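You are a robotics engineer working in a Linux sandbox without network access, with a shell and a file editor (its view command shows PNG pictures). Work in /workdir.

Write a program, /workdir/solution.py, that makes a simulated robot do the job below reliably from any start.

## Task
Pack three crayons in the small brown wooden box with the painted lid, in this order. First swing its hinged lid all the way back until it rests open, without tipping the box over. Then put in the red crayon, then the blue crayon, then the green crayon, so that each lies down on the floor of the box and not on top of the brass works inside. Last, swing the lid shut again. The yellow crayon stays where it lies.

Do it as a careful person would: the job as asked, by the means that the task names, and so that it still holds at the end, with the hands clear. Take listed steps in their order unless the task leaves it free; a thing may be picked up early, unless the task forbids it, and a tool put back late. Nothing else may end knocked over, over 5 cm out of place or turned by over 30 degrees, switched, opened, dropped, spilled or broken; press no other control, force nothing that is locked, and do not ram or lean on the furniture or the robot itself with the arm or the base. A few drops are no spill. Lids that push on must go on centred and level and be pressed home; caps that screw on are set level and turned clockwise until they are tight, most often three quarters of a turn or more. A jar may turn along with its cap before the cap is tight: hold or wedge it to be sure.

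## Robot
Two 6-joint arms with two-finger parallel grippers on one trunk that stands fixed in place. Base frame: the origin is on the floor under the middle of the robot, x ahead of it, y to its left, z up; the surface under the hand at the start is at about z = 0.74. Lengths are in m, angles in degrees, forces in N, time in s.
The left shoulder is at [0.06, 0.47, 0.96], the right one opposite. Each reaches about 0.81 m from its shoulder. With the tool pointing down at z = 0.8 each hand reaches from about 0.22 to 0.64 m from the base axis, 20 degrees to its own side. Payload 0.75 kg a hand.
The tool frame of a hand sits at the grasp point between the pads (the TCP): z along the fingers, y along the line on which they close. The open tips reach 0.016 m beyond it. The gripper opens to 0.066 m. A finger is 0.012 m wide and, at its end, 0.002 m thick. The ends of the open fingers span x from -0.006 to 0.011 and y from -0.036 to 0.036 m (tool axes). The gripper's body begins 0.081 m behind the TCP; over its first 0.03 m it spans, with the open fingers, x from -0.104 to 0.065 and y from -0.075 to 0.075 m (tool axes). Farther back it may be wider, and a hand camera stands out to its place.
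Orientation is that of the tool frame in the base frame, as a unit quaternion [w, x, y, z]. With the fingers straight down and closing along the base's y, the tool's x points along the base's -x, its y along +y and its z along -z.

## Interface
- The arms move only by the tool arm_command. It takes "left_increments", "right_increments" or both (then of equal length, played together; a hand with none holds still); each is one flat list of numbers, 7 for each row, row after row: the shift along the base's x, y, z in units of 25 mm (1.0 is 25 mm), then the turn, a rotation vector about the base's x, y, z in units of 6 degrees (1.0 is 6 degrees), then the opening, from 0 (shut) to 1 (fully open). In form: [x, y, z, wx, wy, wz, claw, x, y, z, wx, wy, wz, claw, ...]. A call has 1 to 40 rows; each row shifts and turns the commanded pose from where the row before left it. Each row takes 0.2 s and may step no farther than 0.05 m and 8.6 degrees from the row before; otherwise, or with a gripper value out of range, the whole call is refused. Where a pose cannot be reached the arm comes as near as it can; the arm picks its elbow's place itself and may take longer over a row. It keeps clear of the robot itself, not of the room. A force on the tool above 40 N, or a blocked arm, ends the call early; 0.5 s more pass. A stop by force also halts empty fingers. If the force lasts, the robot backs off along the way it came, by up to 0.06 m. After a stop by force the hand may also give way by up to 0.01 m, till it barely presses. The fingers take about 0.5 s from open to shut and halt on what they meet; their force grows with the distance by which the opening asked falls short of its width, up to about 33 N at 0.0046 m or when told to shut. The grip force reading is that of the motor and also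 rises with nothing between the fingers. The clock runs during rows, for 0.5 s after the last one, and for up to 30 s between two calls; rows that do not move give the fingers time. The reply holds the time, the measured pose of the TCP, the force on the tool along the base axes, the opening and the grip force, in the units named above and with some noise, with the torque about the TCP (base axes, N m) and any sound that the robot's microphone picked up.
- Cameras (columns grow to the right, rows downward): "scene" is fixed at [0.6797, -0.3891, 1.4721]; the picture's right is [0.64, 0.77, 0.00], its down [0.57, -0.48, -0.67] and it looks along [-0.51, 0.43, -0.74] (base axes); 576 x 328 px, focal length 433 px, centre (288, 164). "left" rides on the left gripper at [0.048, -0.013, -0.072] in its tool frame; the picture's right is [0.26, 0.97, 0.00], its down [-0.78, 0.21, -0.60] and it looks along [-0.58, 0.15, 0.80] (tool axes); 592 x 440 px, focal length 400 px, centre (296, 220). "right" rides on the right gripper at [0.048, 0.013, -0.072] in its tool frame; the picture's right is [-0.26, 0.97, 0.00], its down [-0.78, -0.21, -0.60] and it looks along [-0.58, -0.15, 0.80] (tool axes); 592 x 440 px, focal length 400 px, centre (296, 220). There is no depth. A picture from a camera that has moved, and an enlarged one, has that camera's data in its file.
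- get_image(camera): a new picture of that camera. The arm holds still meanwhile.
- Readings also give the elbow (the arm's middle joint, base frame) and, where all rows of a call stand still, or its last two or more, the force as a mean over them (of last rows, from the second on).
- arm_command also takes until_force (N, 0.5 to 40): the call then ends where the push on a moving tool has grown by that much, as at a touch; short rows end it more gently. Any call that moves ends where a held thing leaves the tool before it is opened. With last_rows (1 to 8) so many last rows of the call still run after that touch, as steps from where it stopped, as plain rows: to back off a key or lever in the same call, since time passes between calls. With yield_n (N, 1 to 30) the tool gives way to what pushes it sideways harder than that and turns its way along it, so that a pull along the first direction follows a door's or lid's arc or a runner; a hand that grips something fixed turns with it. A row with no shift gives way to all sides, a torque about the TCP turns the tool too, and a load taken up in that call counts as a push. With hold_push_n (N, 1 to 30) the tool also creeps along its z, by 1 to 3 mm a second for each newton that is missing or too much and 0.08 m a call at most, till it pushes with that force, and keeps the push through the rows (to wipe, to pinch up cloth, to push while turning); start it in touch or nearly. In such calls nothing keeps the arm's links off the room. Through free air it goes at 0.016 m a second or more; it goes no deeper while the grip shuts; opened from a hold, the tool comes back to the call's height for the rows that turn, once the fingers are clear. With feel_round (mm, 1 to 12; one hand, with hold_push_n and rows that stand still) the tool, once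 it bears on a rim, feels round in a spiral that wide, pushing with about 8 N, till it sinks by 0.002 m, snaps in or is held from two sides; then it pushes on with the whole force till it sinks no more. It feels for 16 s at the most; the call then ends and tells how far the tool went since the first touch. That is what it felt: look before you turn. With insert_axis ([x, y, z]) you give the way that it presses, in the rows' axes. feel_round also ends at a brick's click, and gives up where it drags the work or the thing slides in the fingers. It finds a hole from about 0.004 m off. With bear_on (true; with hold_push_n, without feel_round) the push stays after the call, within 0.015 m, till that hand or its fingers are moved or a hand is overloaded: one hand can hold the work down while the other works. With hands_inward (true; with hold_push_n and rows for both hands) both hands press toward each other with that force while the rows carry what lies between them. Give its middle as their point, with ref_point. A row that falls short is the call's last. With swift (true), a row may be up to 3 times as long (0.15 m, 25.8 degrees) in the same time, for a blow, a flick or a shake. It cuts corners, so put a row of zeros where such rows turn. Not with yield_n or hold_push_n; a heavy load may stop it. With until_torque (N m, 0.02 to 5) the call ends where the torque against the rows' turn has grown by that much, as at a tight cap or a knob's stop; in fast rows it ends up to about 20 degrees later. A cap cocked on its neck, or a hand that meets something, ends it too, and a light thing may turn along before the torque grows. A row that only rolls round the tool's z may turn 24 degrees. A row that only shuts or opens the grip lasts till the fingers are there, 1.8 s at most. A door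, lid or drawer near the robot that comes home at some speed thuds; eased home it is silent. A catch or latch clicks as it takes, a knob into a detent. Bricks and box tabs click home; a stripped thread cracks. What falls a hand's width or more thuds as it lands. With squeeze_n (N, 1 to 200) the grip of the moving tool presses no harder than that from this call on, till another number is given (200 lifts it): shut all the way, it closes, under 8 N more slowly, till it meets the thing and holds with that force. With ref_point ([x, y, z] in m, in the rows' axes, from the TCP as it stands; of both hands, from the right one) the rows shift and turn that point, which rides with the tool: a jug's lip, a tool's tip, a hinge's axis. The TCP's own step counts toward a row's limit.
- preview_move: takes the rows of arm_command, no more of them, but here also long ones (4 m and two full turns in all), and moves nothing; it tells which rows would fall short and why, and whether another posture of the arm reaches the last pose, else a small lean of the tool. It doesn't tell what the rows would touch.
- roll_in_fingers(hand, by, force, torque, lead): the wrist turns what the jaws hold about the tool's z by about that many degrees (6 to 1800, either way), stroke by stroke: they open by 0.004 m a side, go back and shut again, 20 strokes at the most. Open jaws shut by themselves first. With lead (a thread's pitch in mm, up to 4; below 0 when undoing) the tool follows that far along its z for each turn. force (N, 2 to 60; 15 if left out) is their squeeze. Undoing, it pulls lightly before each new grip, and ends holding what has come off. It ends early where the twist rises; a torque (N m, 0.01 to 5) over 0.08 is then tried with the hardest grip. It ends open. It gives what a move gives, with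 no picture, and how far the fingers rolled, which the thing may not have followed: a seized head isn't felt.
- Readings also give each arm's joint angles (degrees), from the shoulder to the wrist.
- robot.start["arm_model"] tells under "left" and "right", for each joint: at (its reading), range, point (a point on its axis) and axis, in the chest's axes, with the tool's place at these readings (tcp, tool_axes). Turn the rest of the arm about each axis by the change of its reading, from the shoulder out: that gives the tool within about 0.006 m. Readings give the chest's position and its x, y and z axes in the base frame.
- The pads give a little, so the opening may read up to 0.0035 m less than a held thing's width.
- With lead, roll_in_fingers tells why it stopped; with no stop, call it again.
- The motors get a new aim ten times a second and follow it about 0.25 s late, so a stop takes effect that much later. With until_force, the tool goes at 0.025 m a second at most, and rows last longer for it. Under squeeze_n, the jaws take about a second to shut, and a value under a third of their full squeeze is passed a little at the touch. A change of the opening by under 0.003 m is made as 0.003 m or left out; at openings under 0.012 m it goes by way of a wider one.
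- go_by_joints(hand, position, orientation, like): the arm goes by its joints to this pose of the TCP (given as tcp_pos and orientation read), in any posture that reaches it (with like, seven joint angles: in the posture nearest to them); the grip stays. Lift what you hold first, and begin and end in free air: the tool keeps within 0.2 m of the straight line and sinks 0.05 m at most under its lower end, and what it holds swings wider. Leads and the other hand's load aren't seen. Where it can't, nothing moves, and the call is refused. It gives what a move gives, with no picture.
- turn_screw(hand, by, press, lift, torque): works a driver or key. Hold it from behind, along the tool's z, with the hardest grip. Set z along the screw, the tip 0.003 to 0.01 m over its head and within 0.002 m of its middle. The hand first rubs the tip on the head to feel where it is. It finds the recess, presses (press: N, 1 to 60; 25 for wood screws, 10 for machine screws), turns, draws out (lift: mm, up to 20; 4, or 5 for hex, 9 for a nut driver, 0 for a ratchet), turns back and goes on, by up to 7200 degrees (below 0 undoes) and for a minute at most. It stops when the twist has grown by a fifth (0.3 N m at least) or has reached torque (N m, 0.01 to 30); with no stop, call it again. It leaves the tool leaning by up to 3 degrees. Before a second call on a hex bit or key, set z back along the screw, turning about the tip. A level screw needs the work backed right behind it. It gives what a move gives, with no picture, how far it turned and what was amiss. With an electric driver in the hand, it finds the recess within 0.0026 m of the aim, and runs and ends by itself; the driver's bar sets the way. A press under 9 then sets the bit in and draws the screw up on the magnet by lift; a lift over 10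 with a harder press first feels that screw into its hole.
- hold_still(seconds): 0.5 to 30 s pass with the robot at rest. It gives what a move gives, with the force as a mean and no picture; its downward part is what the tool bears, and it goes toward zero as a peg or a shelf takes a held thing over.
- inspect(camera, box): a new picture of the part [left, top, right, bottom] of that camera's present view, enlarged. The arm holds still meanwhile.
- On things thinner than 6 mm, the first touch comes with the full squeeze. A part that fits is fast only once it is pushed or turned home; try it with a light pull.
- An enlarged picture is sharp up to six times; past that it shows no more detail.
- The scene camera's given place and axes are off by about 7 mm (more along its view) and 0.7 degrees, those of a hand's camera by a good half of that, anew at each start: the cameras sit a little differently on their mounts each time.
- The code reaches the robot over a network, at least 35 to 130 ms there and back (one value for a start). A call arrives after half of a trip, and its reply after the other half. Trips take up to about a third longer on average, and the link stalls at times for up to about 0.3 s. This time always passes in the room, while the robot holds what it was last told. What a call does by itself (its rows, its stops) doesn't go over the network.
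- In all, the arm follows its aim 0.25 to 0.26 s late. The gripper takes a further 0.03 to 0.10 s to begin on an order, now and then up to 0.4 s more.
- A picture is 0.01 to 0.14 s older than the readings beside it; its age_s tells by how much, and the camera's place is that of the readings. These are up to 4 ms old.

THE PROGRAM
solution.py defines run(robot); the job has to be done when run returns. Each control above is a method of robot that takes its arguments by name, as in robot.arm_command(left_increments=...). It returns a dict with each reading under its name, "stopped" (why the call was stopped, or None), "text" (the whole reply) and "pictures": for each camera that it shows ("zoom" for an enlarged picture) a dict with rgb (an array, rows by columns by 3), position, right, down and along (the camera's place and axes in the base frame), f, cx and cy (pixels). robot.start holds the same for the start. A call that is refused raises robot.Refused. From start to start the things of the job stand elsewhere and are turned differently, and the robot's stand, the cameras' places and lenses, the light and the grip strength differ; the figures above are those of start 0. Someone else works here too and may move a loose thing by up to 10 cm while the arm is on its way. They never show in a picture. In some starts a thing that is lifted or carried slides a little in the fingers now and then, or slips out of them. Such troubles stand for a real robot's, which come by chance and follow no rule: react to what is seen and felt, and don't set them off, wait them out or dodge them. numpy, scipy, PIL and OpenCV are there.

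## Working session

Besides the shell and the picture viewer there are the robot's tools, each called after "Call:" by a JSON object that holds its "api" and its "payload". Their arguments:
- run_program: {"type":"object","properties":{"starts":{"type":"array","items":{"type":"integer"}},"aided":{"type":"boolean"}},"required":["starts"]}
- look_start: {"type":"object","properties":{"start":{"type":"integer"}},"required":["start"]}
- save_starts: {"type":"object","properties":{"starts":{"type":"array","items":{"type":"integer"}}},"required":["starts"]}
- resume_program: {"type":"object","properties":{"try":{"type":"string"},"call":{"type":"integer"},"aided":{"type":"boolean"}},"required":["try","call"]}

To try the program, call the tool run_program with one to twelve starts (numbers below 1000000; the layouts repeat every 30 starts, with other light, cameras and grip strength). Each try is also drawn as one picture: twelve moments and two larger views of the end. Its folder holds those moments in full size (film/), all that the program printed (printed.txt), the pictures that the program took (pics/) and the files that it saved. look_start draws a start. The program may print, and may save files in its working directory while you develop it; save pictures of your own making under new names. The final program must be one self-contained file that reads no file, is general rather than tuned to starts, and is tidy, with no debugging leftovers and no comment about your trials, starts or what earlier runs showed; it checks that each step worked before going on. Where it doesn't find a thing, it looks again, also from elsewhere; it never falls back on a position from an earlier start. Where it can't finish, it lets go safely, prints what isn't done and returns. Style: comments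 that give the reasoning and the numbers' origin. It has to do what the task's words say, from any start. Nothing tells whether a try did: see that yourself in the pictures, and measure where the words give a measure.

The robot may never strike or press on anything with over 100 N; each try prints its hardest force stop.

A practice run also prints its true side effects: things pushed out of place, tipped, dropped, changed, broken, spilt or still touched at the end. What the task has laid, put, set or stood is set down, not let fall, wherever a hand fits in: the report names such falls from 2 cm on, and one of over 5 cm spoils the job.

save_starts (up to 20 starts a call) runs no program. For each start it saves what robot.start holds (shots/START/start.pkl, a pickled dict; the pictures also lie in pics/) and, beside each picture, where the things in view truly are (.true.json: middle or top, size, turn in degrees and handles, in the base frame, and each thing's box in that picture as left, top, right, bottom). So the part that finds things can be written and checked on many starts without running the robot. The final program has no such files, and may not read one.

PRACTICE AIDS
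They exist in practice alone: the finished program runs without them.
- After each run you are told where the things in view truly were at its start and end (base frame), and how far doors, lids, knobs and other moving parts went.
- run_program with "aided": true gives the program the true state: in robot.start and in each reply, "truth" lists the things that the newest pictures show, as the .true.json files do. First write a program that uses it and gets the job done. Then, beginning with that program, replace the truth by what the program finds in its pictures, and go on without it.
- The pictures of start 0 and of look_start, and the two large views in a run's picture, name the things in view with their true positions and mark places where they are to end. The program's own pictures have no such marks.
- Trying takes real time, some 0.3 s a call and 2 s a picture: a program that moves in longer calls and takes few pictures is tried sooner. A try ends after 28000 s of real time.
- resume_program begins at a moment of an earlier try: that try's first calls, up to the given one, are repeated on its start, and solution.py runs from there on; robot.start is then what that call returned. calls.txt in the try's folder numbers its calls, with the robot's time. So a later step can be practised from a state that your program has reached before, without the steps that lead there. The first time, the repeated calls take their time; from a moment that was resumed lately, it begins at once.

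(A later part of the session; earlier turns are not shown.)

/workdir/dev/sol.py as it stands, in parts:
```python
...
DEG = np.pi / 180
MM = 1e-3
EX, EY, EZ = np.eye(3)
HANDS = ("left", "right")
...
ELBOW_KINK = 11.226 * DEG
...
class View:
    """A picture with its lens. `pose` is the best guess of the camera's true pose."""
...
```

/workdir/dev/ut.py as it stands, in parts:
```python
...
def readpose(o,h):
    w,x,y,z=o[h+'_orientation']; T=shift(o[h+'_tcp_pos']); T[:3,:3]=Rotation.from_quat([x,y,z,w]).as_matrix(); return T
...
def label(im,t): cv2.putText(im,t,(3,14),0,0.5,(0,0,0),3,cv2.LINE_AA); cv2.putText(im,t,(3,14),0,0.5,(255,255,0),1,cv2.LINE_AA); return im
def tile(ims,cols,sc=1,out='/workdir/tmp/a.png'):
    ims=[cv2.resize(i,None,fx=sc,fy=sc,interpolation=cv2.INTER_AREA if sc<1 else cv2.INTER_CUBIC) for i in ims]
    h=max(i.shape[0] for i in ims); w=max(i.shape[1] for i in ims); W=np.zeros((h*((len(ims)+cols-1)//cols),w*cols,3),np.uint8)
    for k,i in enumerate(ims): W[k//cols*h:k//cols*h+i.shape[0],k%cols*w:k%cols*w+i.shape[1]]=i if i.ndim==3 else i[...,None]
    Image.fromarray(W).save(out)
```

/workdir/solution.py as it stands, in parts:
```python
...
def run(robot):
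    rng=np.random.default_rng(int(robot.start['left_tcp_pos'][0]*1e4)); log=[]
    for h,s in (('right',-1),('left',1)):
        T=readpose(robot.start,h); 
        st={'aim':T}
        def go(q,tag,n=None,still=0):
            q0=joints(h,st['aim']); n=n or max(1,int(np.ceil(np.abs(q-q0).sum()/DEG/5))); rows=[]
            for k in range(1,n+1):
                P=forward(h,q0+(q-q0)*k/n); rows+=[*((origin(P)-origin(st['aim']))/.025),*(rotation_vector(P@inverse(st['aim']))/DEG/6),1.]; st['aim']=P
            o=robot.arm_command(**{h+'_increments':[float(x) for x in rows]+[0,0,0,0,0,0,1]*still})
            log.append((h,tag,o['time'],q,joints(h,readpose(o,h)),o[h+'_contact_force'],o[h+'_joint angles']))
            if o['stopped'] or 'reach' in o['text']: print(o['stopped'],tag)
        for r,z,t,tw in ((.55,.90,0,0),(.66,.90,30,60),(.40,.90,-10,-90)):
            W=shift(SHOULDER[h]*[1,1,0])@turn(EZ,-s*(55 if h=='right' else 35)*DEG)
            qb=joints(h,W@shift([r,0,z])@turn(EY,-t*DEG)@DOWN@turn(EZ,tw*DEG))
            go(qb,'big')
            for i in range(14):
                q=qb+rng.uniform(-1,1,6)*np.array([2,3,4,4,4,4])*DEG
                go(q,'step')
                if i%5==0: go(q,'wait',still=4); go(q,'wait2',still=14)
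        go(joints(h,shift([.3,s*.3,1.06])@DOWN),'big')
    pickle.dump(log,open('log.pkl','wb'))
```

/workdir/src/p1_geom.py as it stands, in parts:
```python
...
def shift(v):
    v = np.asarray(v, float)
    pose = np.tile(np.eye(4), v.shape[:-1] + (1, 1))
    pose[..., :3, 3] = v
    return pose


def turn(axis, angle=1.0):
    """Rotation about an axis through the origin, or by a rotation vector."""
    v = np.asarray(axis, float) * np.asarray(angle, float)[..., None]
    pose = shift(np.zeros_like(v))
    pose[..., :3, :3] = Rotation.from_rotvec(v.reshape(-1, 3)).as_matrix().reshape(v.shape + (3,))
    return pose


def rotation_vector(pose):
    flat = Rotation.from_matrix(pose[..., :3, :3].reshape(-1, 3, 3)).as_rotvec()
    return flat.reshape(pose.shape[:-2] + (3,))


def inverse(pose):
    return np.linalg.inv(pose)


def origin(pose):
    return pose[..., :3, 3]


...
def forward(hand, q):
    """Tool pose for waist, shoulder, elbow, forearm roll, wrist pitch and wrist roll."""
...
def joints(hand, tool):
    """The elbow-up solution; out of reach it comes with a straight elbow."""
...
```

Call:
{"api": "run_program", "payload": {"starts": [4,11], "aided": true}}

```text
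start 4: the program crashed; ended at 78 s after 43 calls; force stops 0; side effects: none; picture: runs/010_start4/film.png
truly, at the start (base frame, m): music box lid middle [0.447, 0.082, 0.816], turned to -0.0 degrees (shut 0.0, open 100.0); wax crayon middle [0.398, -0.167, 0.745], turned 112.0 degrees; music box middle [0.447, 0.083, 0.775], turned 3.0 degrees; wax crayon middle [0.314, 0.154, 0.745], turned -17.0 degrees; wax crayon middle [0.381, -0.013, 0.745], turned -67.0 degrees; sewing run button middle [0.555, -0.26, 0.93], slid to -0.0 (shut 0.0, open 0.003); sewing needle bar middle [0.604, -0.255, 0.875], slid to 0.0004 (shut 0.0, open 0.022); presser foot middle [0.621, -0.214, 0.858], slid to 0.0003 (shut 0.0, open 0.016); wax crayon middle [0.38, 0.27, 0.745], turned 90.0 degrees; music box crank middle [0.542, 0.105, 0.769], turned to -0.0 degrees (shut 0.0, open 360.0); wool ball middle [0.533, 0.274, 0.764], turned 91.0 degrees; sewing machine middle [0.602, -0.365, 0.876], turned -90.0 degrees
truly, at the end (base frame, m): music box lid middle [0.447, 0.082, 0.816], turned to -0.0 degrees (shut 0.0, open 100.0); wax crayon middle [0.398, -0.167, 0.745], turned 112.0 degrees; music box middle [0.447, 0.083, 0.775], turned 3.0 degrees; wax crayon middle [0.314, 0.154, 0.745], turned -17.0 degrees; wax crayon middle [0.381, -0.013, 0.745], turned -67.0 degrees; music box crank middle [0.542, 0.105, 0.769], turned to -0.0 degrees (shut 0.0, open 360.0); wool ball middle [0.533, 0.274, 0.764], turned 91.0 degrees; wax crayon middle [0.38, 0.27, 0.745], turned 90.0 degrees; sewing run button middle [0.555, -0.26, 0.93], slid to -0.0 (shut 0.0, open 0.003); wool ball middle [0.532, 0.368, 0.767], turned 90.0 degrees; wool ball middle [0.78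, -0.001, 0.767], turned 90.0 degrees; wool winder middle [0.68, 0.295, 0.765], turned -90.0 degrees; winder cone middle [0.68, 0.35, 0.825], turned to 0.0 degrees (shut 0.0, open 360.0); wool winder crank middle [0.628, 0.405, 0.795], turned to 0.0 degrees (shut 0.0, open 360.0)
truly, parts that move: music box lid turns from 0 (shut) to 100 (open) degrees: -0 at the start, -0 to -0 on the way, -0 at the end; sewing run button slides from 0 (shut) to 3 (open) mm: -0 at the start, -0 to -0 on the way, -0 at the end; sewing needle bar slides from 0 (shut) to 22 (open) mm: 0.4 at the start, 0.4 to 0.4 on the way, 0.4 at the end; presser foot slides from 0 (shut) to 16 (open) mm: 0.3 at the start, 0.3 to 0.3 on the way, 0.3 at the end; music box crank turns from 0 (shut) to 360 (open) degrees: -0 at the start, -0 to -0 on the way, -0 at the end; winder cone turns from 0 (shut) to 360 (open) degrees: 0 at the start, 0 to 0 on the way, 0 at the end; wool winder crank turns from 0 (shut) to 360 (open) degrees: 0 at the start, 0 to 0 on the way, 0 at the end
Traceback (most recent call last):
  File "solution.py", line 18, in run
    go(qb,'big')
    ~~^^^^^^^^^^
  File "solution.py", line 12, in go
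    o=robot.arm_command(**{h+'_increments':[float(x) for x in rows]+[0,0,0,0,0,0,1]*still})
Refused: increments must be a list of 7 to 280 entries

start 11: the program crashed; ended at 76 s after 43 calls; force stops 0; side effects: none; picture: runs/010_start11/film.png
truly, at the start (base frame, m): music box lid middle [0.493, 0.111, 0.816], turned to -0.0 degrees (shut 0.0, open 100.0); wax crayon middle [0.341, -0.172, 0.745], turned 160.0 degrees; music box middle [0.494, 0.112, 0.775], turned -25.0 degrees; wax crayon middle [0.288, 0.188, 0.745], turned 8.0 degrees; wax crayon middle [0.3, -0.005, 0.745], turned -91.0 degrees; sewing run button middle [0.555, -0.26, 0.93], slid to -0.0 (shut 0.0, open 0.003); sewing needle bar middle [0.604, -0.255, 0.875], slid to 0.0004 (shut 0.0, open 0.022); presser foot middle [0.621, -0.214, 0.858], slid to 0.0003 (shut 0.0, open 0.016); wax crayon middle [0.38, 0.27, 0.745], turned 90.0 degrees; music box crank middle [0.589, 0.088, 0.769], turned to -0.0 degrees (shut 0.0, open 360.0); wool ball middle [0.533, 0.274, 0.764], turned 91.0 degrees; wool ball middle [0.531, 0.368, 0.767], turned 90.0 degrees; sewing machine middle [0.603, -0.365, 0.876], turned -90.0 degrees
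truly, at the end (base frame, m): music box lid middle [0.493, 0.111, 0.816], turned to -0.0 degrees (shut 0.0, open 100.0); wax crayon middle [0.341, -0.172, 0.745], turned 160.0 degrees; music box middle [0.494, 0.112, 0.775], turned -25.0 degrees; wax crayon middle [0.288, 0.188, 0.745], turned 8.0 degrees; music box crank middle [0.589, 0.088, 0.769], turned to -0.0 degrees (shut 0.0, open 360.0); wax crayon middle [0.38, 0.27, 0.745], turned 90.0 degrees; wool ball middle [0.533, 0.274, 0.764], turned 91.0 degrees; presser foot middle [0.621, -0.214, 0.858], slid to 0.0003 (shut 0.0, open 0.016); wool ball middle [0.531, 0.368, 0.767], turned 90.0 degrees; wool ball middle [0.78, -0.001, 0.767], turned 90.0 degrees; wool winder middle [0.68, 0.295, 0.765], turned -90.0 degrees; winder cone middle [0.68, 0.35, 0.825], turned to 0.0 degrees (shut 0.0, open 360.0); wool winder crank middle [0.628, 0.405, 0.795], turned to 0.0 degrees (shut 0.0, open 360.0)
truly, parts that move: music box lid turns from 0 (shut) to 100 (open) degrees: -0 at the start, -0 to -0 on the way, -0 at the end; sewing run button slides from 0 (shut) to 3 (open) mm: -0 at the start, -0 to -0 on the way, -0 at the end; sewing needle bar slides from 0 (shut) to 22 (open) mm: 0.4 at the start, 0.4 to 0.4 on the way, 0.4 at the end; presser foot slides from 0 (shut) to 16 (open) mm: 0.3 at the start, 0.3 to 0.3 on the way, 0.3 at the end; music box crank turns from 0 (shut) to 360 (open) degrees: -0 at the start, -0 to -0 on the way, -0 at the end; winder cone turns from 0 (shut) to 360 (open) degrees: 0 at the start, 0 to 0 on the way, 0 at the end; wool winder crank turns from 0 (shut) to 360 (open) degrees: 0 at the start, 0 to 0 on the way, 0 at the end
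Traceback (most recent call last):
  File "solution.py", line 18, in run
    go(qb,'big')
    ~~^^^^^^^^^^
  File "solution.py", line 12, in go
    o=robot.arm_command(**{h+'_increments':[float(x) for x in rows]+[0,0,0,0,0,0,1]*still})
Refused: increments must be a list of 7 to 280 entries
```

```bash
cd /workdir && python - <<'E'
s=open('solution.py').read()
s=s.replace("""            o=robot.arm_command(**{h+'_increments':[float(x) for x in rows]+[0,0,0,0,0,0,1]*still})
""","""            rows=[float(x) for x in rows]+[0,0,0,0,0,0,1]*still
            for k in range(0,len(rows),280): o=robot.arm_command(**{h+'_increments':rows[k:k+280]})
""")
open('solution.py','w').write(s)
E
```

```text
(no output)
```

Call:
{"api": "run_program", "payload": {"starts": [4,11], "aided": true}}

```text
start 4: the program ran to its end; ended at 260 s after 131 calls; force stops 0; side effects: none; picture: runs/011_start4/film.png
truly, at the start (base frame, m): music box lid middle [0.447, 0.082, 0.816], turned to -0.0 degrees (shut 0.0, open 100.0); wax crayon middle [0.398, -0.167, 0.745], turned 112.0 degrees; music box middle [0.447, 0.083, 0.775], turned 3.0 degrees; wax crayon middle [0.314, 0.154, 0.745], turned -17.0 degrees; wax crayon middle [0.381, -0.013, 0.745], turned -67.0 degrees; sewing run button middle [0.555, -0.26, 0.93], slid to -0.0 (shut 0.0, open 0.003); sewing needle bar middle [0.604, -0.255, 0.875], slid to 0.0004 (shut 0.0, open 0.022); presser foot middle [0.621, -0.214, 0.858], slid to 0.0003 (shut 0.0, open 0.016); wax crayon middle [0.38, 0.27, 0.745], turned 90.0 degrees; music box crank middle [0.542, 0.105, 0.769], turned to -0.0 degrees (shut 0.0, open 360.0); wool ball middle [0.533, 0.274, 0.764], turned 91.0 degrees; sewing machine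 middle [0.602, -0.365, 0.876], turned -90.0 degrees
truly, at the end (base frame, m): music box lid middle [0.447, 0.082, 0.816], turned to -0.0 degrees (shut 0.0, open 100.0); wax crayon middle [0.398, -0.167, 0.745], turned 112.0 degrees; music box middle [0.447, 0.083, 0.775], turned 3.0 degrees; wax crayon middle [0.314, 0.154, 0.745], turned -17.0 degrees; wax crayon middle [0.381, -0.013, 0.745], turned -67.0 degrees; sewing run button middle [0.555, -0.26, 0.93], slid to -0.0 (shut 0.0, open 0.003); wax crayon middle [0.38, 0.27, 0.745], turned 90.0 degrees; stitch dial middle [0.535, -0.515, 0.9], turned to 0.0 degrees (shut 0.0, open 180.0); wool ball middle [0.533, 0.274, 0.764], turned 91.0 degrees; wool ball middle [0.532, 0.368, 0.767], turned 90.0 degrees; sewing machine middle [0.602, -0.365, 0.876], turned -90.0 degrees; presser foot middle [0.621, -0.214, 0.858], slid to 0.0003 (shut 0.0, open 0.016); sewing machine switch middle [0.506, -0.515, 0.77], turned to -10.0 degrees (shut -10.0, open 10.0); cotton patch middle [0.42, 0.55, 0.74], its own corners [[0.32, 0.65, 0.74], [0.32, 0.45, 0.74], [0.52, 0.45, 0.74], [0.52, 0.65, 0.74]], 100% lying open; music box crank middle [0.542, 0.105, 0.769], turned to -0.0 degrees (shut 0.0, open 360.0); wool winder crank middle [0.628, 0.405, 0.795], turned to 0.0 degrees (shut 0.0, open 360.0)
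truly, parts that move: music box lid turns from 0 (shut) to 100 (open) degrees: -0 at the start, -0 to -0 on the way, -0 at the end; sewing run button slides from 0 (shut) to 3 (open) mm: -0 at the start, -0 to -0 on the way, -0 at the end; sewing needle bar slides from 0 (shut) to 22 (open) mm: 0.4 at the start, 0.4 to 0.4 on the way, 0.4 at the end; presser foot slides from 0 (shut) to 16 (open) mm: 0.3 at the start, 0.3 to 0.3 on the way, 0.3 at the end; music box crank turns from 0 (shut) to 360 (open) degrees: -0 at the start, -0 to -0 on the way, -0 at the end; winder cone turns from 0 (shut) to 360 (open) degrees: 0 at the start, 0 to 0 on the way, 0 at the end; wool winder crank turns from 0 (shut) to 360 (open) degrees: 0 at the start, 0 to 0 on the way, 0 at the end; sewing machine switch turns from -10 (shut) to 10 (open) degrees: -10 at the start, -10 to -10 on the way, -10 at the end

start 11: the program ran to its end; ended at 254 s after 131 calls; force stops 0; side effects: none; picture: runs/011_start11/film.png
truly, at the start (base frame, m): music box lid middle [0.493, 0.111, 0.816], turned to -0.0 degrees (shut 0.0, open 100.0); wax crayon middle [0.341, -0.172, 0.745], turned 160.0 degrees; music box middle [0.494, 0.112, 0.775], turned -25.0 degrees; wax crayon middle [0.288, 0.188, 0.745], turned 8.0 degrees; wax crayon middle [0.3, -0.005, 0.745], turned -91.0 degrees; sewing run button middle [0.555, -0.26, 0.93], slid to -0.0 (shut 0.0, open 0.003); sewing needle bar middle [0.604, -0.255, 0.875], slid to 0.0004 (shut 0.0, open 0.022); presser foot middle [0.621, -0.214, 0.858], slid to 0.0003 (shut 0.0, open 0.016); wax crayon middle [0.38, 0.27, 0.745], turned 90.0 degrees; music box crank middle [0.589, 0.088, 0.769], turned to -0.0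 degrees (shut 0.0, open 360.0); wool ball middle [0.533, 0.274, 0.764], turned 91.0 degrees; wool ball middle [0.531, 0.368, 0.767], turned 90.0 degrees; sewing machine middle [0.603, -0.365, 0.876], turned -90.0 degrees
truly, at the end (base frame, m): music box lid middle [0.493, 0.111, 0.816], turned to -0.0 degrees (shut 0.0, open 100.0); wax crayon middle [0.341, -0.172, 0.745], turned 160.0 degrees; music box middle [0.494, 0.112, 0.775], turned -25.0 degrees; wax crayon middle [0.288, 0.188, 0.745], turned 8.0 degrees; wax crayon middle [0.3, -0.005, 0.745], turned -91.0 degrees; sewing run button middle [0.555, -0.26, 0.93], slid to -0.0 (shut 0.0, open 0.003); wax crayon middle [0.38, 0.27, 0.745], turned 90.0 degrees; stitch dial middle [0.535, -0.515, 0.9], turned to 0.0 degrees (shut 0.0, open 180.0); wool ball middle [0.533, 0.274, 0.764], turned 91.0 degrees; sewing machine middle [0.603, -0.365, 0.876], turned -90.0 degrees; wool ball middle [0.531, 0.368, 0.767], turned 90.0 degrees; presser foot middle [0.621, -0.214, 0.858], slid to 0.0003 (shut 0.0, open 0.016); sewing machine switch middle [0.506, -0.515, 0.77], turned to -10.0 degrees (shut -10.0, open 10.0); cotton patch middle [0.42, 0.55, 0.74], its own corners [[0.32, 0.65, 0.74], [0.32, 0.45, 0.74], [0.52, 0.45, 0.74], [0.52, 0.65, 0.74]], 100% lying open; wool winder crank middle [0.628, 0.405, 0.795], turned to 0.0 degrees (shut 0.0, open 360.0); winder cone middle [0.68, 0.35, 0.825], turned to 0.0 degrees (shut 0.0, open 360.0)
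truly, parts that move: music box lid turns from 0 (shut) to 100 (open) degrees: -0 at the start, -0 to -0 on the way, -0 at the end; sewing run button slides from 0 (shut) to 3 (open) mm: -0 at the start, -0 to -0 on the way, -0 at the end; sewing needle bar slides from 0 (shut) to 22 (open) mm: 0.4 at the start, 0.4 to 0.4 on the way, 0.4 at the end; presser foot slides from 0 (shut) to 16 (open) mm: 0.3 at the start, 0.3 to 0.3 on the way, 0.3 at the end; music box crank turns from 0 (shut) to 360 (open) degrees: -0 at the start, -0 to -0 on the way, -0 at the end; winder cone turns from 0 (shut) to 360 (open) degrees: 0 at the start, 0 to 0 on the way, 0 at the end; wool winder crank turns from 0 (shut) to 360 (open) degrees: 0 at the start, 0 to 0 on the way, 0 at the end; stitch dial turns from 0 (shut) to 180 (open) degrees: 0 at the start, 0 to 0 on the way, 0 at the end
```

```bash
cd /workdir/dev && cat > t_fr.py <<'E'
from ut import *
import glob
try:
    import matplotlib; matplotlib.use('Agg'); import matplotlib.pyplot as plt
except Exception as e: print(e); plt=None
ims=[]
for f in sorted(glob.glob('../runs/011_*/log.pkl')):
    L=pickle.load(open(f,'rb'))
    for h in HANDS:
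        l=[e for e in L if e[0]==h]; C=np.array([e[3] for e in l])/DEG; Q=np.array([e[4] for e in l])/DEG; tag=np.array([e[1] for e in l]); g=np.cumsum(tag=='big')
        dq=np.vstack([np.zeros(6),np.diff(Q,axis=0)]); lag=C-Q
        print(f,h,'creep',abs(dq[tag=='wait']).mean(0).round(2),abs(dq[tag=='wait2']).mean(0).round(2))
        for j in range(6):
            im=np.full((240,240,3),255,np.uint8)
            for k in range(-4,5): cv2.line(im,(0,120+k*30),(240,120+k*30),(200,200,200) if k else (0,0,0)); 
            cv2.line(im,(120,0),(120,240),(0,0,0)); cv2.rectangle(im,(0,0),(239,239),(0,0,0))
            for i in np.where(tag=='step')[0]: cv2.circle(im,(int(120+np.clip(dq[i,j],-3.9,3.9)*30),int(120-lag[i,j]*30)),3,[(255,0,0),(0,160,0),(0,0,255)][g[i]-1],-1)
            ims.append(im)
tile(ims,6)
E
python t_fr.py
```

```text
No module named 'matplotlib'
../runs/011_start11/log.pkl left creep [0.03 0.12 0.17 0.09 0.13 0.05] [0.01 0.05 0.12 0.04 0.11 0.08]
../runs/011_start11/log.pkl right creep [0.04 0.08 0.16 0.08 0.13 0.07] [0.04 0.07 0.14 0.05 0.11 0.08]
../runs/011_start4/log.pkl left creep [0.04 0.08 0.1  0.11 0.09 0.11] [0.03 0.12 0.11 0.03 0.07 0.06]
../runs/011_start4/log.pkl right creep [0.04 0.04 0.08 0.06 0.14 0.09] [0.02 0.08 0.2  0.04 0.14 0.08]
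```

View /workdir/tmp/a.png

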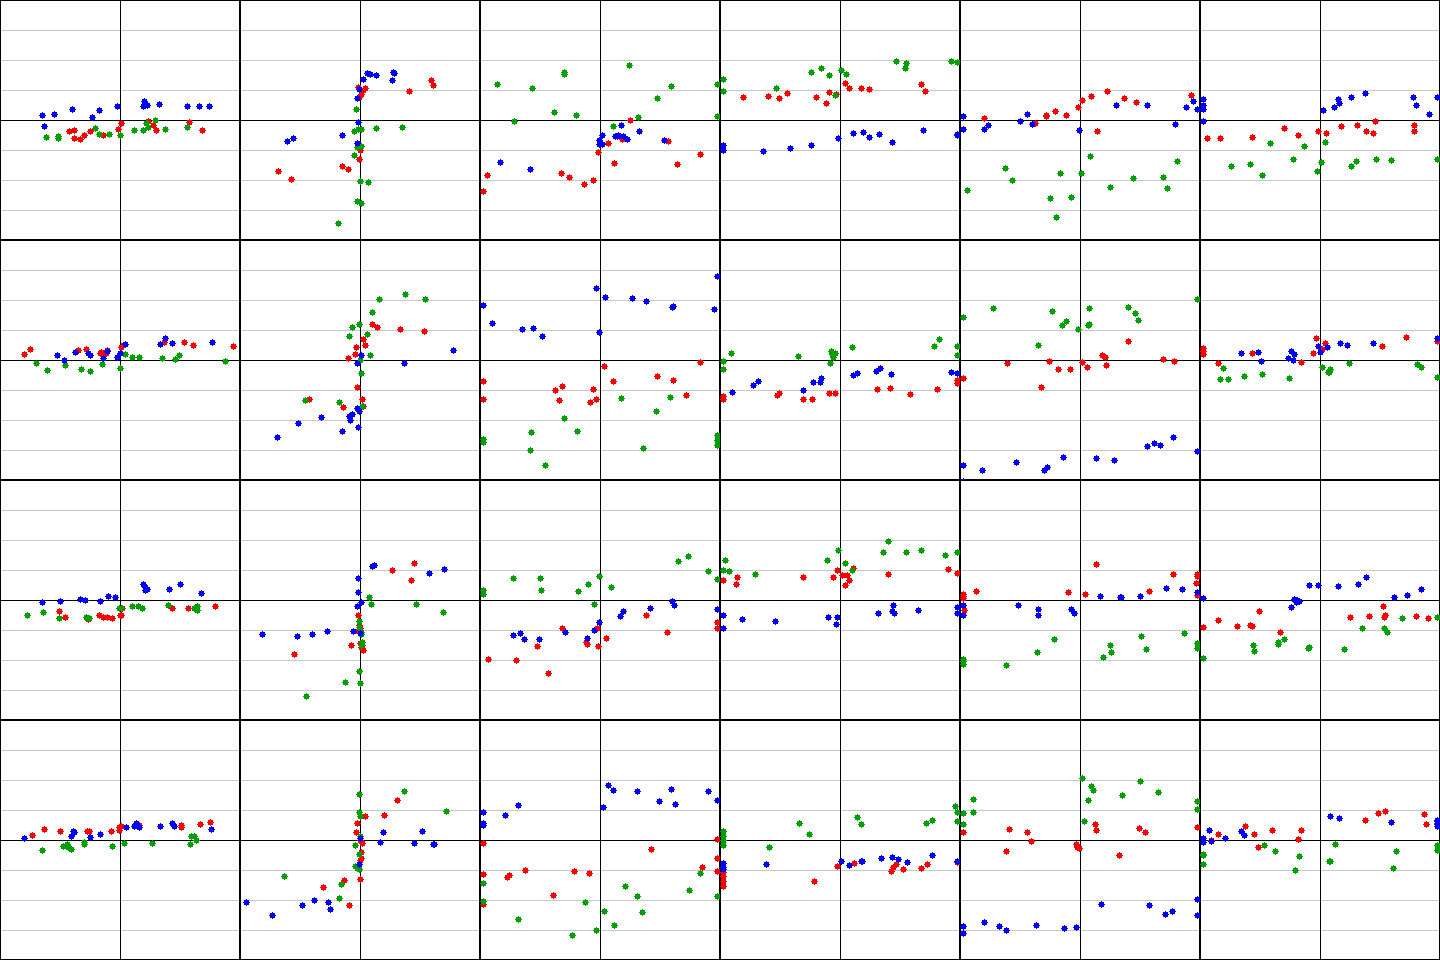

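```bash
cd /workdir/dev && cat > t_fr2.py <<'E'
from ut import *
import glob
from scipy.optimize import least_squares
for f in sorted(glob.glob('../runs/011_*/log.pkl')):
    L=pickle.load(open(f,'rb'))
    for h in HANDS:
        l=[e for e in L if e[0]==h and e[1][0]!='w']; C=np.array([e[3] for e in l]); Q=np.array([e[4] for e in l]); A=forward(h,C); s=-1 if h=='left' else 1
        QR=np.array([e[6] for e in l])[:,[0,1,3,4,5,6]]*[s,1,1,s,1,s]*DEG
        print(h,'pose-vs-joint readings',((Q-QR)/DEG).mean(0).round(2),((Q-QR)/DEG).std(0).round(2))
        def sim(x):
            c=joints(h,shift(x[:3]*MM)@A@turn(x[3:6]*DEG))-x[6:12]*DEG; fr=abs(x[12:18])*DEG
            return (np.clip(Q[:-1],c[1:]-fr,c[1:]+fr)-Q[1:])/DEG
        r=least_squares(lambda x:sim(x).ravel(),np.r_[np.zeros(12),.1,1.2,.6,.1,.1,.1],loss='soft_l1',f_scale=.2)
        print('  ',r.x[:6].round(1),r.x[6:12].round(2),r.x[12:].round(2),sim(r.x).std(0).round(2))
        e=sim(r.x); print('    ',[e[a:a+14].mean(0).round(1) for a in(0,15,30)])
E
python t_fr2.py
```

```text
left pose-vs-joint readings [ 0.   -0.02  0.05 -0.02 -0.07 -0.04] [0.04 0.06 0.11 0.08 0.1  0.07]
   [ -1.2   1.8  15.5   1.2  -0.5 -18. ] [  0.12  -1.97  -1.    -0.09   1.17 -17.86] [ 0.15  1.12  0.58  0.17 -0.25  0.12] [0.13 0.31 0.39 0.17 0.28 0.22]
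     [array([ 0. , -0.1, -0.1, -0. , -0. ,  0.1]), array([ 0. , -0. , -0.1, -0.1, -0. ,  0. ]), array([-0. ,  0.1,  0.1,  0.1, -0. , -0. ])]
right pose-vs-joint readings [-0.01 -0.02  0.03  0.01 -0.04  0.04] [0.04 0.05 0.09 0.08 0.08 0.08]
   [ 0.3 -1.  14.6 -1.2 -0.8  2.1] [-0.11 -1.59 -0.83  0.1   0.55  1.74] [0.16 1.16 0.44 0.16 0.24 0.19] [0.09 0.29 0.39 0.15 0.28 0.18]
     [array([-0. , -0. , -0.1,  0. ,  0. ,  0.1]), array([-0. , -0. , -0.1,  0. , -0. , -0.1]), array([-0. ,  0.1,  0.2, -0. ,  0. ,  0. ])]
left pose-vs-joint readings [-0.   -0.    0.04 -0.   -0.05 -0.04] [0.04 0.05 0.09 0.08 0.09 0.08]
   [-1.5 -0.1  7.1  0.8 -0.6  4.1] [-0.19 -1.45 -0.42 -0.02  0.02  3.81] [0.17 1.14 0.49 0.14 0.26 0.21] [0.08 0.27 0.26 0.16 0.25 0.2 ]
     [array([-0. , -0. , -0.1, -0. ,  0.1, -0. ]), array([ 0. , -0.2,  0. , -0. ,  0. ,  0.1]), array([-0. ,  0.1,  0.1,  0.1, -0.1, -0. ])]
right pose-vs-joint readings [ 0.01 -0.01  0.02  0.   -0.05  0.06] [0.03 0.05 0.09 0.07 0.1  0.07]
   [ -2.    1.5  11.8  -0.8  -1.  -28.2] [  0.24  -1.33  -1.03  -0.01   0.62 -28.02] [0.13 1.12 0.45 0.18 0.25 0.25] [0.08 0.27 0.36 0.16 0.26 0.21]
     [array([ 0. , -0.1, -0. ,  0. ,  0. ,  0. ]), array([-0. , -0.1, -0.1, -0. , -0.1, -0.1]), array([0. , 0.1, 0.1, 0. , 0. , 0. ])]
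```

```bash
cd /workdir && python - <<'E'
s=open('solution.py').read()
s=s.replace("""        st={'aim':T}
""","""        T=shift([0,0,.02])@T; x,y,z,w=Rotation.from_matrix(T[:3,:3]).as_quat()
        o=robot.go_by_joints(hand=h,position=origin(T).tolist(),orientation=[w,x,y,z]); print(o['time'],(joints(h,T)-joints(h,readpose(o,h)))/DEG)
        st={'aim':T}
""").replace("((.55,.90,0,0),(.66,.90,30,60),(.40,.90,-10,-90))","((.55,.90,0,0),(.66,.90,30,60),(.55,.90,40,0),(.48,.92,0,-40),(.40,.90,-10,-90))").replace("[2,3,4,4,4,4]","[2,3.5,3,3,3,3]").replace("if i%5==0","if 0")
open('solution.py','w').write(s)
E
```

```text
(no output)
```

Call:
{"api": "run_program", "payload": {"starts": [11], "aided": true}}

```text
start 11: the program ran to its end; ended at 235 s after 154 calls; force stops 0; side effects: none; picture: runs/012_start11/film.png
truly, at the start (base frame, m): music box lid middle [0.493, 0.111, 0.816], turned to -0.0 degrees (shut 0.0, open 100.0); wax crayon middle [0.341, -0.172, 0.745], turned 160.0 degrees; music box middle [0.494, 0.112, 0.775], turned -25.0 degrees; wax crayon middle [0.288, 0.188, 0.745], turned 8.0 degrees; wax crayon middle [0.3, -0.005, 0.745], turned -91.0 degrees; sewing run button middle [0.555, -0.26, 0.93], slid to -0.0 (shut 0.0, open 0.003); sewing needle bar middle [0.604, -0.255, 0.875], slid to 0.0004 (shut 0.0, open 0.022); presser foot middle [0.621, -0.214, 0.858], slid to 0.0003 (shut 0.0, open 0.016); wax crayon middle [0.38, 0.27, 0.745], turned 90.0 degrees; music box crank middle [0.589, 0.088, 0.769], turned to -0.0 degrees (shut 0.0, open 360.0); wool ball middle [0.533, 0.274, 0.764], turned 91.0 degrees; wool ball middle [0.531, 0.368, 0.767], turned 90.0 degrees; sewing machine middle [0.603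, -0.365, 0.876], turned -90.0 degrees
truly, at the end (base frame, m): music box lid middle [0.492, 0.111, 0.816], turned to -0.0 degrees (shut 0.0, open 100.0); wax crayon middle [0.341, -0.172, 0.745], turned 160.0 degrees; music box middle [0.493, 0.113, 0.775], turned -25.0 degrees; wax crayon middle [0.288, 0.188, 0.745], turned 8.0 degrees; wax crayon middle [0.3, -0.005, 0.745], turned -91.0 degrees; sewing run button middle [0.555, -0.26, 0.93], slid to -0.0 (shut 0.0, open 0.003); wax crayon middle [0.38, 0.27, 0.745], turned 90.0 degrees; stitch dial middle [0.535, -0.515, 0.9], turned to 0.0 degrees (shut 0.0, open 180.0); sewing needle bar middle [0.604, -0.255, 0.875], slid to 0.0004 (shut 0.0, open 0.022); wool ball middle [0.533, 0.274, 0.764], turned 91.0 degrees; wool ball middle [0.531, 0.368, 0.767], turned 90.0 degrees; sewing machine middle [0.603, -0.365, 0.876], turned -90.0 degrees; presser foot middle [0.621, -0.214, 0.858], slid to 0.0003 (shut 0.0, open 0.016); sewing machine switch middle [0.506, -0.515, 0.77], turned to -10.0 degrees (shut -10.0, open 10.0); cotton patch middle [0.42, 0.55, 0.74], its own corners [[0.32, 0.65, 0.74], [0.32, 0.45, 0.74], [0.52, 0.45, 0.74], [0.52, 0.65, 0.74]], 100% lying open; wool winder crank middle [0.628, 0.405, 0.795], turned to 0.0 degrees (shut 0.0, open 360.0)
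truly, parts that move: music box lid turns from 0 (shut) to 100 (open) degrees: -0 at the start, -0 to -0 on the way, -0 at the end; sewing run button slides from 0 (shut) to 3 (open) mm: -0 at the start, -0 to -0 on the way, -0 at the end; sewing needle bar slides from 0 (shut) to 22 (open) mm: 0.4 at the start, 0.4 to 0.4 on the way, 0.4 at the end; presser foot slides from 0 (shut) to 16 (open) mm: 0.3 at the start, 0.3 to 0.3 on the way, 0.3 at the end; music box crank turns from 0 (shut) to 360 (open) degrees: -0 at the start, -0 to -0 on the way, -0 at the end; winder cone turns from 0 (shut) to 360 (open) degrees: 0 at the start, 0 to 0 on the way, 0 at the end; wool winder crank turns from 0 (shut) to 360 (open) degrees: 0 at the start, 0 to 0 on the way, 0 at the end; stitch dial turns from 0 (shut) to 180 (open) degrees: 0 at the start, 0 to 0 on the way, 0 at the end
0.9 [ 0.0413 -0.0959 -1.1691 -0.0766  0.3731 -0.0942]
118.2 [ 0.0205 -0.0963 -0.8873 -0.0105  0.25    0.0196]
```

```bash
cd /workdir/dev && cat > t_fr3.py <<'E'
from ut import *
import glob
from scipy.optimize import least_squares
for f in sorted(glob.glob('../runs/012_*/log.pkl')):
    L=pickle.load(open(f,'rb'))
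    for h in HANDS:
        l=[e for e in L if e[0]==h and e[1][0]!='w']; C=np.array([e[3] for e in l]); Q=np.array([e[4] for e in l]); T=forward(h,Q)
        rad=np.stack([np.cos(Q[:,0]),np.sin(Q[:,0]),0*Q[:,0]],1); tan=np.cross(EZ,rad)
        F=np.stack([np.ones(len(Q)),np.sin(Q[:,1]+ELBOW_KINK),np.sin(Q[:,1]+Q[:,2]),(T[:,:3,2]*rad).sum(1),(T[:,:3,0]*rad).sum(1),(T[:,:3,2]*tan).sum(1),(T[:,:3,0]*tan).sum(1)],1)[1:]
        for j,use in enumerate([[0],[1,2,3],[2,3],[5,6],[3,4],[0]]):
            def sim(x):
                c=C[1:,j]-F[:,use]@x[2:]*DEG; fr=abs(x[0]+x[1]*abs(F[:,use]@x[2:]))*DEG
                return (np.clip(Q[:-1,j],c-fr,c+fr)-Q[1:,j])/DEG
            r=least_squares(sim,np.r_[[.1,1.2,.6,.1,.1,.1][j],0,np.zeros(len(use))],loss='soft_l1',f_scale=.1)
            print(h,j,r.x.round(2),sim(r.x).std().round(2))
            if h=='left' and j in(1,2): print(np.c_[np.diff(Q[:,j])/DEG,sim(r.x)].round(1)[:30].T)
E
python t_fr3.py
```

```text
left 0 [ 0.14 -0.11 -0.01] 0.11
left 1 [ 0.49  0.57 -1.33 -0.39 -0.29] 0.17
[[  2.7   0.3  -0.1  -2.1   0.1  -0.    1.4  -1.9  -1.3   1.3   0.2  -0.    1.1  -0.    2.2   0.5  -0.    1.8  -2.2   0.7   0.3   0.2  -0.1   0.6   0.   -0.1   0.9   0.1   0.1 -26.7]
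 [ -0.   -0.3   0.3  -0.3   0.1   0.   -0.2  -0.7   0.   -0.2  -0.2   0.   -0.2   0.    0.   -0.5   0.   -0.2  -0.2   0.3  -0.3  -0.2   0.1   0.2  -0.    0.1  -0.1  -0.1   0.4   0.2]]
left 2 [ 0.38 -0.05 -0.43  0.27] 0.33
[[ 0.2  0.9  0.7 -0.1  0.8 -0.1 -2.5  0.1 -1.9 -0.1  1.2  0.7  0.4  0.6 -2.9 -1.9  1.5  1.9 -3.5  4.6 -0.6 -4.4  0.1 -0.7  0.9  1.   0.8  0.6  1.1 47.7]
 [-0.1  0.2 -0.7  0.3 -0.4  0.1  0.1  0.5 -0.   0.1  0.4  0.3 -0.  -0.  -0.4  0.4  0.2  0.1  1.  -0.9  0.6  0.1 -0.1 -0.   0.4 -0.9  0.1  0.7 -0.2 -0.1]]
left 3 [ 0.28 -1.78  0.95 -0.07] 0.21
left 4 [ 0.29  0.01 -0.53  0.05] 0.29
left 5 [-0.09  2.16  0.08] 0.26
right 0 [ 0.13  0.67 -0.05] 0.11
right 1 [ 0.64  0.41 -1.38 -0.72 -0.05] 0.18
right 2 [ 0.34  0.86 -0.15 -0.22] 0.36
right 3 [ 0.19 -0.32  0.72  0.04] 0.21
right 4 [ 0.48 -1.08 -0.04  0.22] 0.3
right 5 [-0.08  2.05 -0.14] 0.26
```

```bash
cd /workdir/dev && cat > t_fr4.py <<'E'
from ut import *
import glob
L=pickle.load(open('../runs/012_start11/log.pkl','rb'))
for h in HANDS:
    l=[e for e in L if e[0]==h]; C=np.array([e[3] for e in l]); Q=np.array([e[4] for e in l])
    u,f=np.sin(Q[:,1]+ELBOW_KINK),np.sin(Q[:,1]+Q[:,2]); z=0*u
    sag=np.stack([z,-1.35*u-.55*f,-.3*f,z,z,z],1)*DEG; fr=np.stack([z+.14,.55+.5*abs(sag[:,1]/DEG),z+.4,z+.15,z+.28,z+.1],1)*DEG
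    P=np.clip(Q[:-1],(C-sag-fr)[1:],(C-sag+fr)[1:]); A,B=forward(h,P),forward(h,Q[1:])
    E=np.c_[(origin(B)-origin(A))/MM,rotation_vector(B@inverse(A))/DEG]
    print(E.mean(0).round(2),E.std(0).round(2),(np.diff(E,axis=0).std(0)/2**.5).round(2)); print(np.c_[E,(Q[1:]-P)/DEG,np.diff(origin(forward(h,C)),axis=0)/MM][:28].round(1))
    print(np.corrcoef(((Q[1:]-P)).T).round(1)); break
E
python t_fr4.py
```

```text
[-0.63  0.56 -0.21  0.09  0.13  0.08] [0.84 0.89 1.69 0.17 0.22 0.15] [0.88 0.83 1.63 0.18 0.19 0.17]
[[  0.7   1.    0.1  -0.1  -0.1   0.1   0.2  -0.1   0.2  -0.1  -0.2   0.1  -3.   18.5 -30.2]
 [ -0.5  -0.8  -2.4   0.1   0.   -0.1  -0.1   0.3  -0.    0.1  -0.1  -0.   -1.3 -17.4   0.2]
 [ -1.4  -0.2   0.5  -0.3   0.   -0.   -0.   -0.4   0.7  -0.2  -0.4   0.    4.5  28.7 -10.3]
 [ -1.6   0.2  -0.2   0.5   0.2   0.2  -0.2   0.1  -0.1   0.2   0.5  -0.4 -14.7 -31.1  46. ]
 [ -0.8  -0.2  -0.6  -0.1  -0.1  -0.2  -0.   -0.3   0.6  -0.   -0.5   0.1  20.   23.3 -30.7]
 [  0.4   0.3   0.5   0.1  -0.1   0.3   0.   -0.   -0.1   0.1   0.1  -0.3 -26.3 -30.6  27.3]
 [ -1.2  -0.7   0.1  -0.1   0.3  -0.1  -0.    0.   -0.   -0.3   0.2   0.1  33.1  31.1 -23.9]
 [ -0.9  -0.4  -2.6   0.3   0.4  -0.1  -0.1   0.5  -0.3   0.    0.4  -0.   -9.  -24.4  42.8]
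 [ -0.2  -0.1   1.5   0.1  -0.3   0.1  -0.1  -0.2   0.1   0.2  -0.1  -0.2 -12.5 -11.   21.6]
 [  1.4   0.9   0.3   0.1  -0.2   0.2   0.1   0.   -0.1   0.2  -0.1  -0.2  12.9   5.  -39. ]
 [ -0.5   0.2  -1.1   0.2   0.3   0.1  -0.    0.2  -0.2  -0.    0.3  -0.1 -22.8  -0.6  -7.7]
 [  0.8   0.7   0.7   0.   -0.1   0.3   0.1  -0.   -0.1   0.1   0.1  -0.2   9.5   5.4  11.7]
 [ -1.2   1.4  -1.8   0.3   0.4   0.    0.    0.1   0.2   0.    0.2  -0.   -6.4 -16.9 -28.3]
 [ -0.9   0.6  -1.    0.2   0.2   0.2  -0.   -0.    0.2   0.    0.   -0.2  17.6  37.1   0.7]
 [ -1.    1.5  -1.4  -0.1   0.5   0.4   0.1  -0.1   0.3  -0.2   0.2  -0.3  88.5 -80.2  19.8]
 [ -0.    0.1  -2.    0.2   0.3  -0.1   0.    0.4  -0.5  -0.1   0.5   0.2   6.9  10.9   5.1]
 [  0.3   0.3   1.    0.1  -0.1   0.   -0.   -0.   -0.2   0.2   0.2  -0.1  -9.    0.8 -12.6]
 [ -0.5  -1.1  -1.    0.1  -0.1   0.1  -0.2   0.1  -0.    0.4  -0.1  -0.4 -12.    1.9 -36.5]
 [  1.3   0.    3.5  -0.1   0.2  -0.1   0.2   0.2  -1.1  -0.4   0.9   0.3  15.  -32.2  88. ]
 [ -0.6   1.7  -0.6  -0.1  -0.1   0.3   0.1  -0.4   0.9   0.1  -0.6  -0.3  -1.   24.9 -71.3]
 [ -0.2  -0.9  -0.4   0.1   0.2  -0.   -0.1   0.3  -0.6   0.    0.6  -0.1   2.2  26.3   0.2]
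 [ -1.1   1.2  -2.1   0.4   0.6   0.1   0.    0.2  -0.2  -0.    0.7  -0.    9.  -43.7  45.2]
 [  0.   -0.    0.8  -0.   -0.1   0.   -0.   -0.1   0.1   0.1  -0.   -0.1 -13.8 -19.6  17.7]
 [ -0.4   0.3   3.1   0.1  -0.1   0.   -0.   -0.3   0.    0.2   0.3  -0.2  23.8  38.  -37.5]
 [ -0.7  -0.5   1.    0.1   0.2   0.   -0.1   0.   -0.4   0.1   0.5  -0.2 -23.7 -25.8  19.3]
 [ -2.2   1.3  -4.9   0.3   0.4   0.   -0.   -0.1   0.9   0.   -0.3  -0.    6.7  33.  -15.6]
 [ -0.7   0.5  -0.6   0.3   0.2   0.2  -0.1   0.   -0.1   0.2   0.3  -0.3 -15.9 -16.7 -38.1]
 [  0.4   0.5   2.    0.3   0.1   0.2  -0.    0.1  -0.6   0.3   0.8  -0.2  -1.5  -5.9  15.4]]
[[ 1.  -0.1  0.1 -0.4 -0.1  0.4]
 [-0.1  1.  -0.6  0.2  0.5 -0.1]
 [ 0.1 -0.6  1.  -0.1 -0.8  0.1]
 [-0.4  0.2 -0.1  1.   0.  -0.8]
 [-0.1  0.5 -0.8  0.   1.  -0.1]
 [ 0.4 -0.1  0.1 -0.8 -0.1  1. ]]
```

```bash
cd /workdir
cd dev && cat > t_col.py <<'E'
from ut import *
A=[];ims=[]
for s in range(30):
    st=pickle.load(open(f'/workdir/shots/{s}/start.pkl','rb'))
    for c in ('scene','left','right'):
        v=View(st['pictures'][c],c); r,g,b=np.moveaxis(v.rgb,-1,0); h=(g-b)/np.maximum(r-b,1)
        m=(r-b>.3*r)&(r>80)&(h>.35)&(h<.75)&(r<250)
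        A.append([np.median(x[m]) for x in(r,g/r.clip(1),b/r.clip(1),h)]+[*np.percentile(h[m],[10,90])])
        if s in(0,3,8,9,16,21,26,27): ims.append(label(cv2.resize(st['pictures'][c]['rgb'],(444,300 if c!='scene' else 253)),f'{s}'))
A=np.array(A); print(np.percentile(A,[0,5,50,95,100],axis=0).round(2))
tile(ims,6,.75)
E
python t_col.py
```

```text
[[106.48   0.67   0.31   0.45   0.39   0.51]
 [136.65   0.68   0.36   0.47   0.41   0.53]
 [184.11   0.73   0.46   0.5    0.45   0.56]
 [216.98   0.78   0.56   0.54   0.5    0.6 ]
 [231.21   0.8    0.59   0.56   0.52   0.61]]
```

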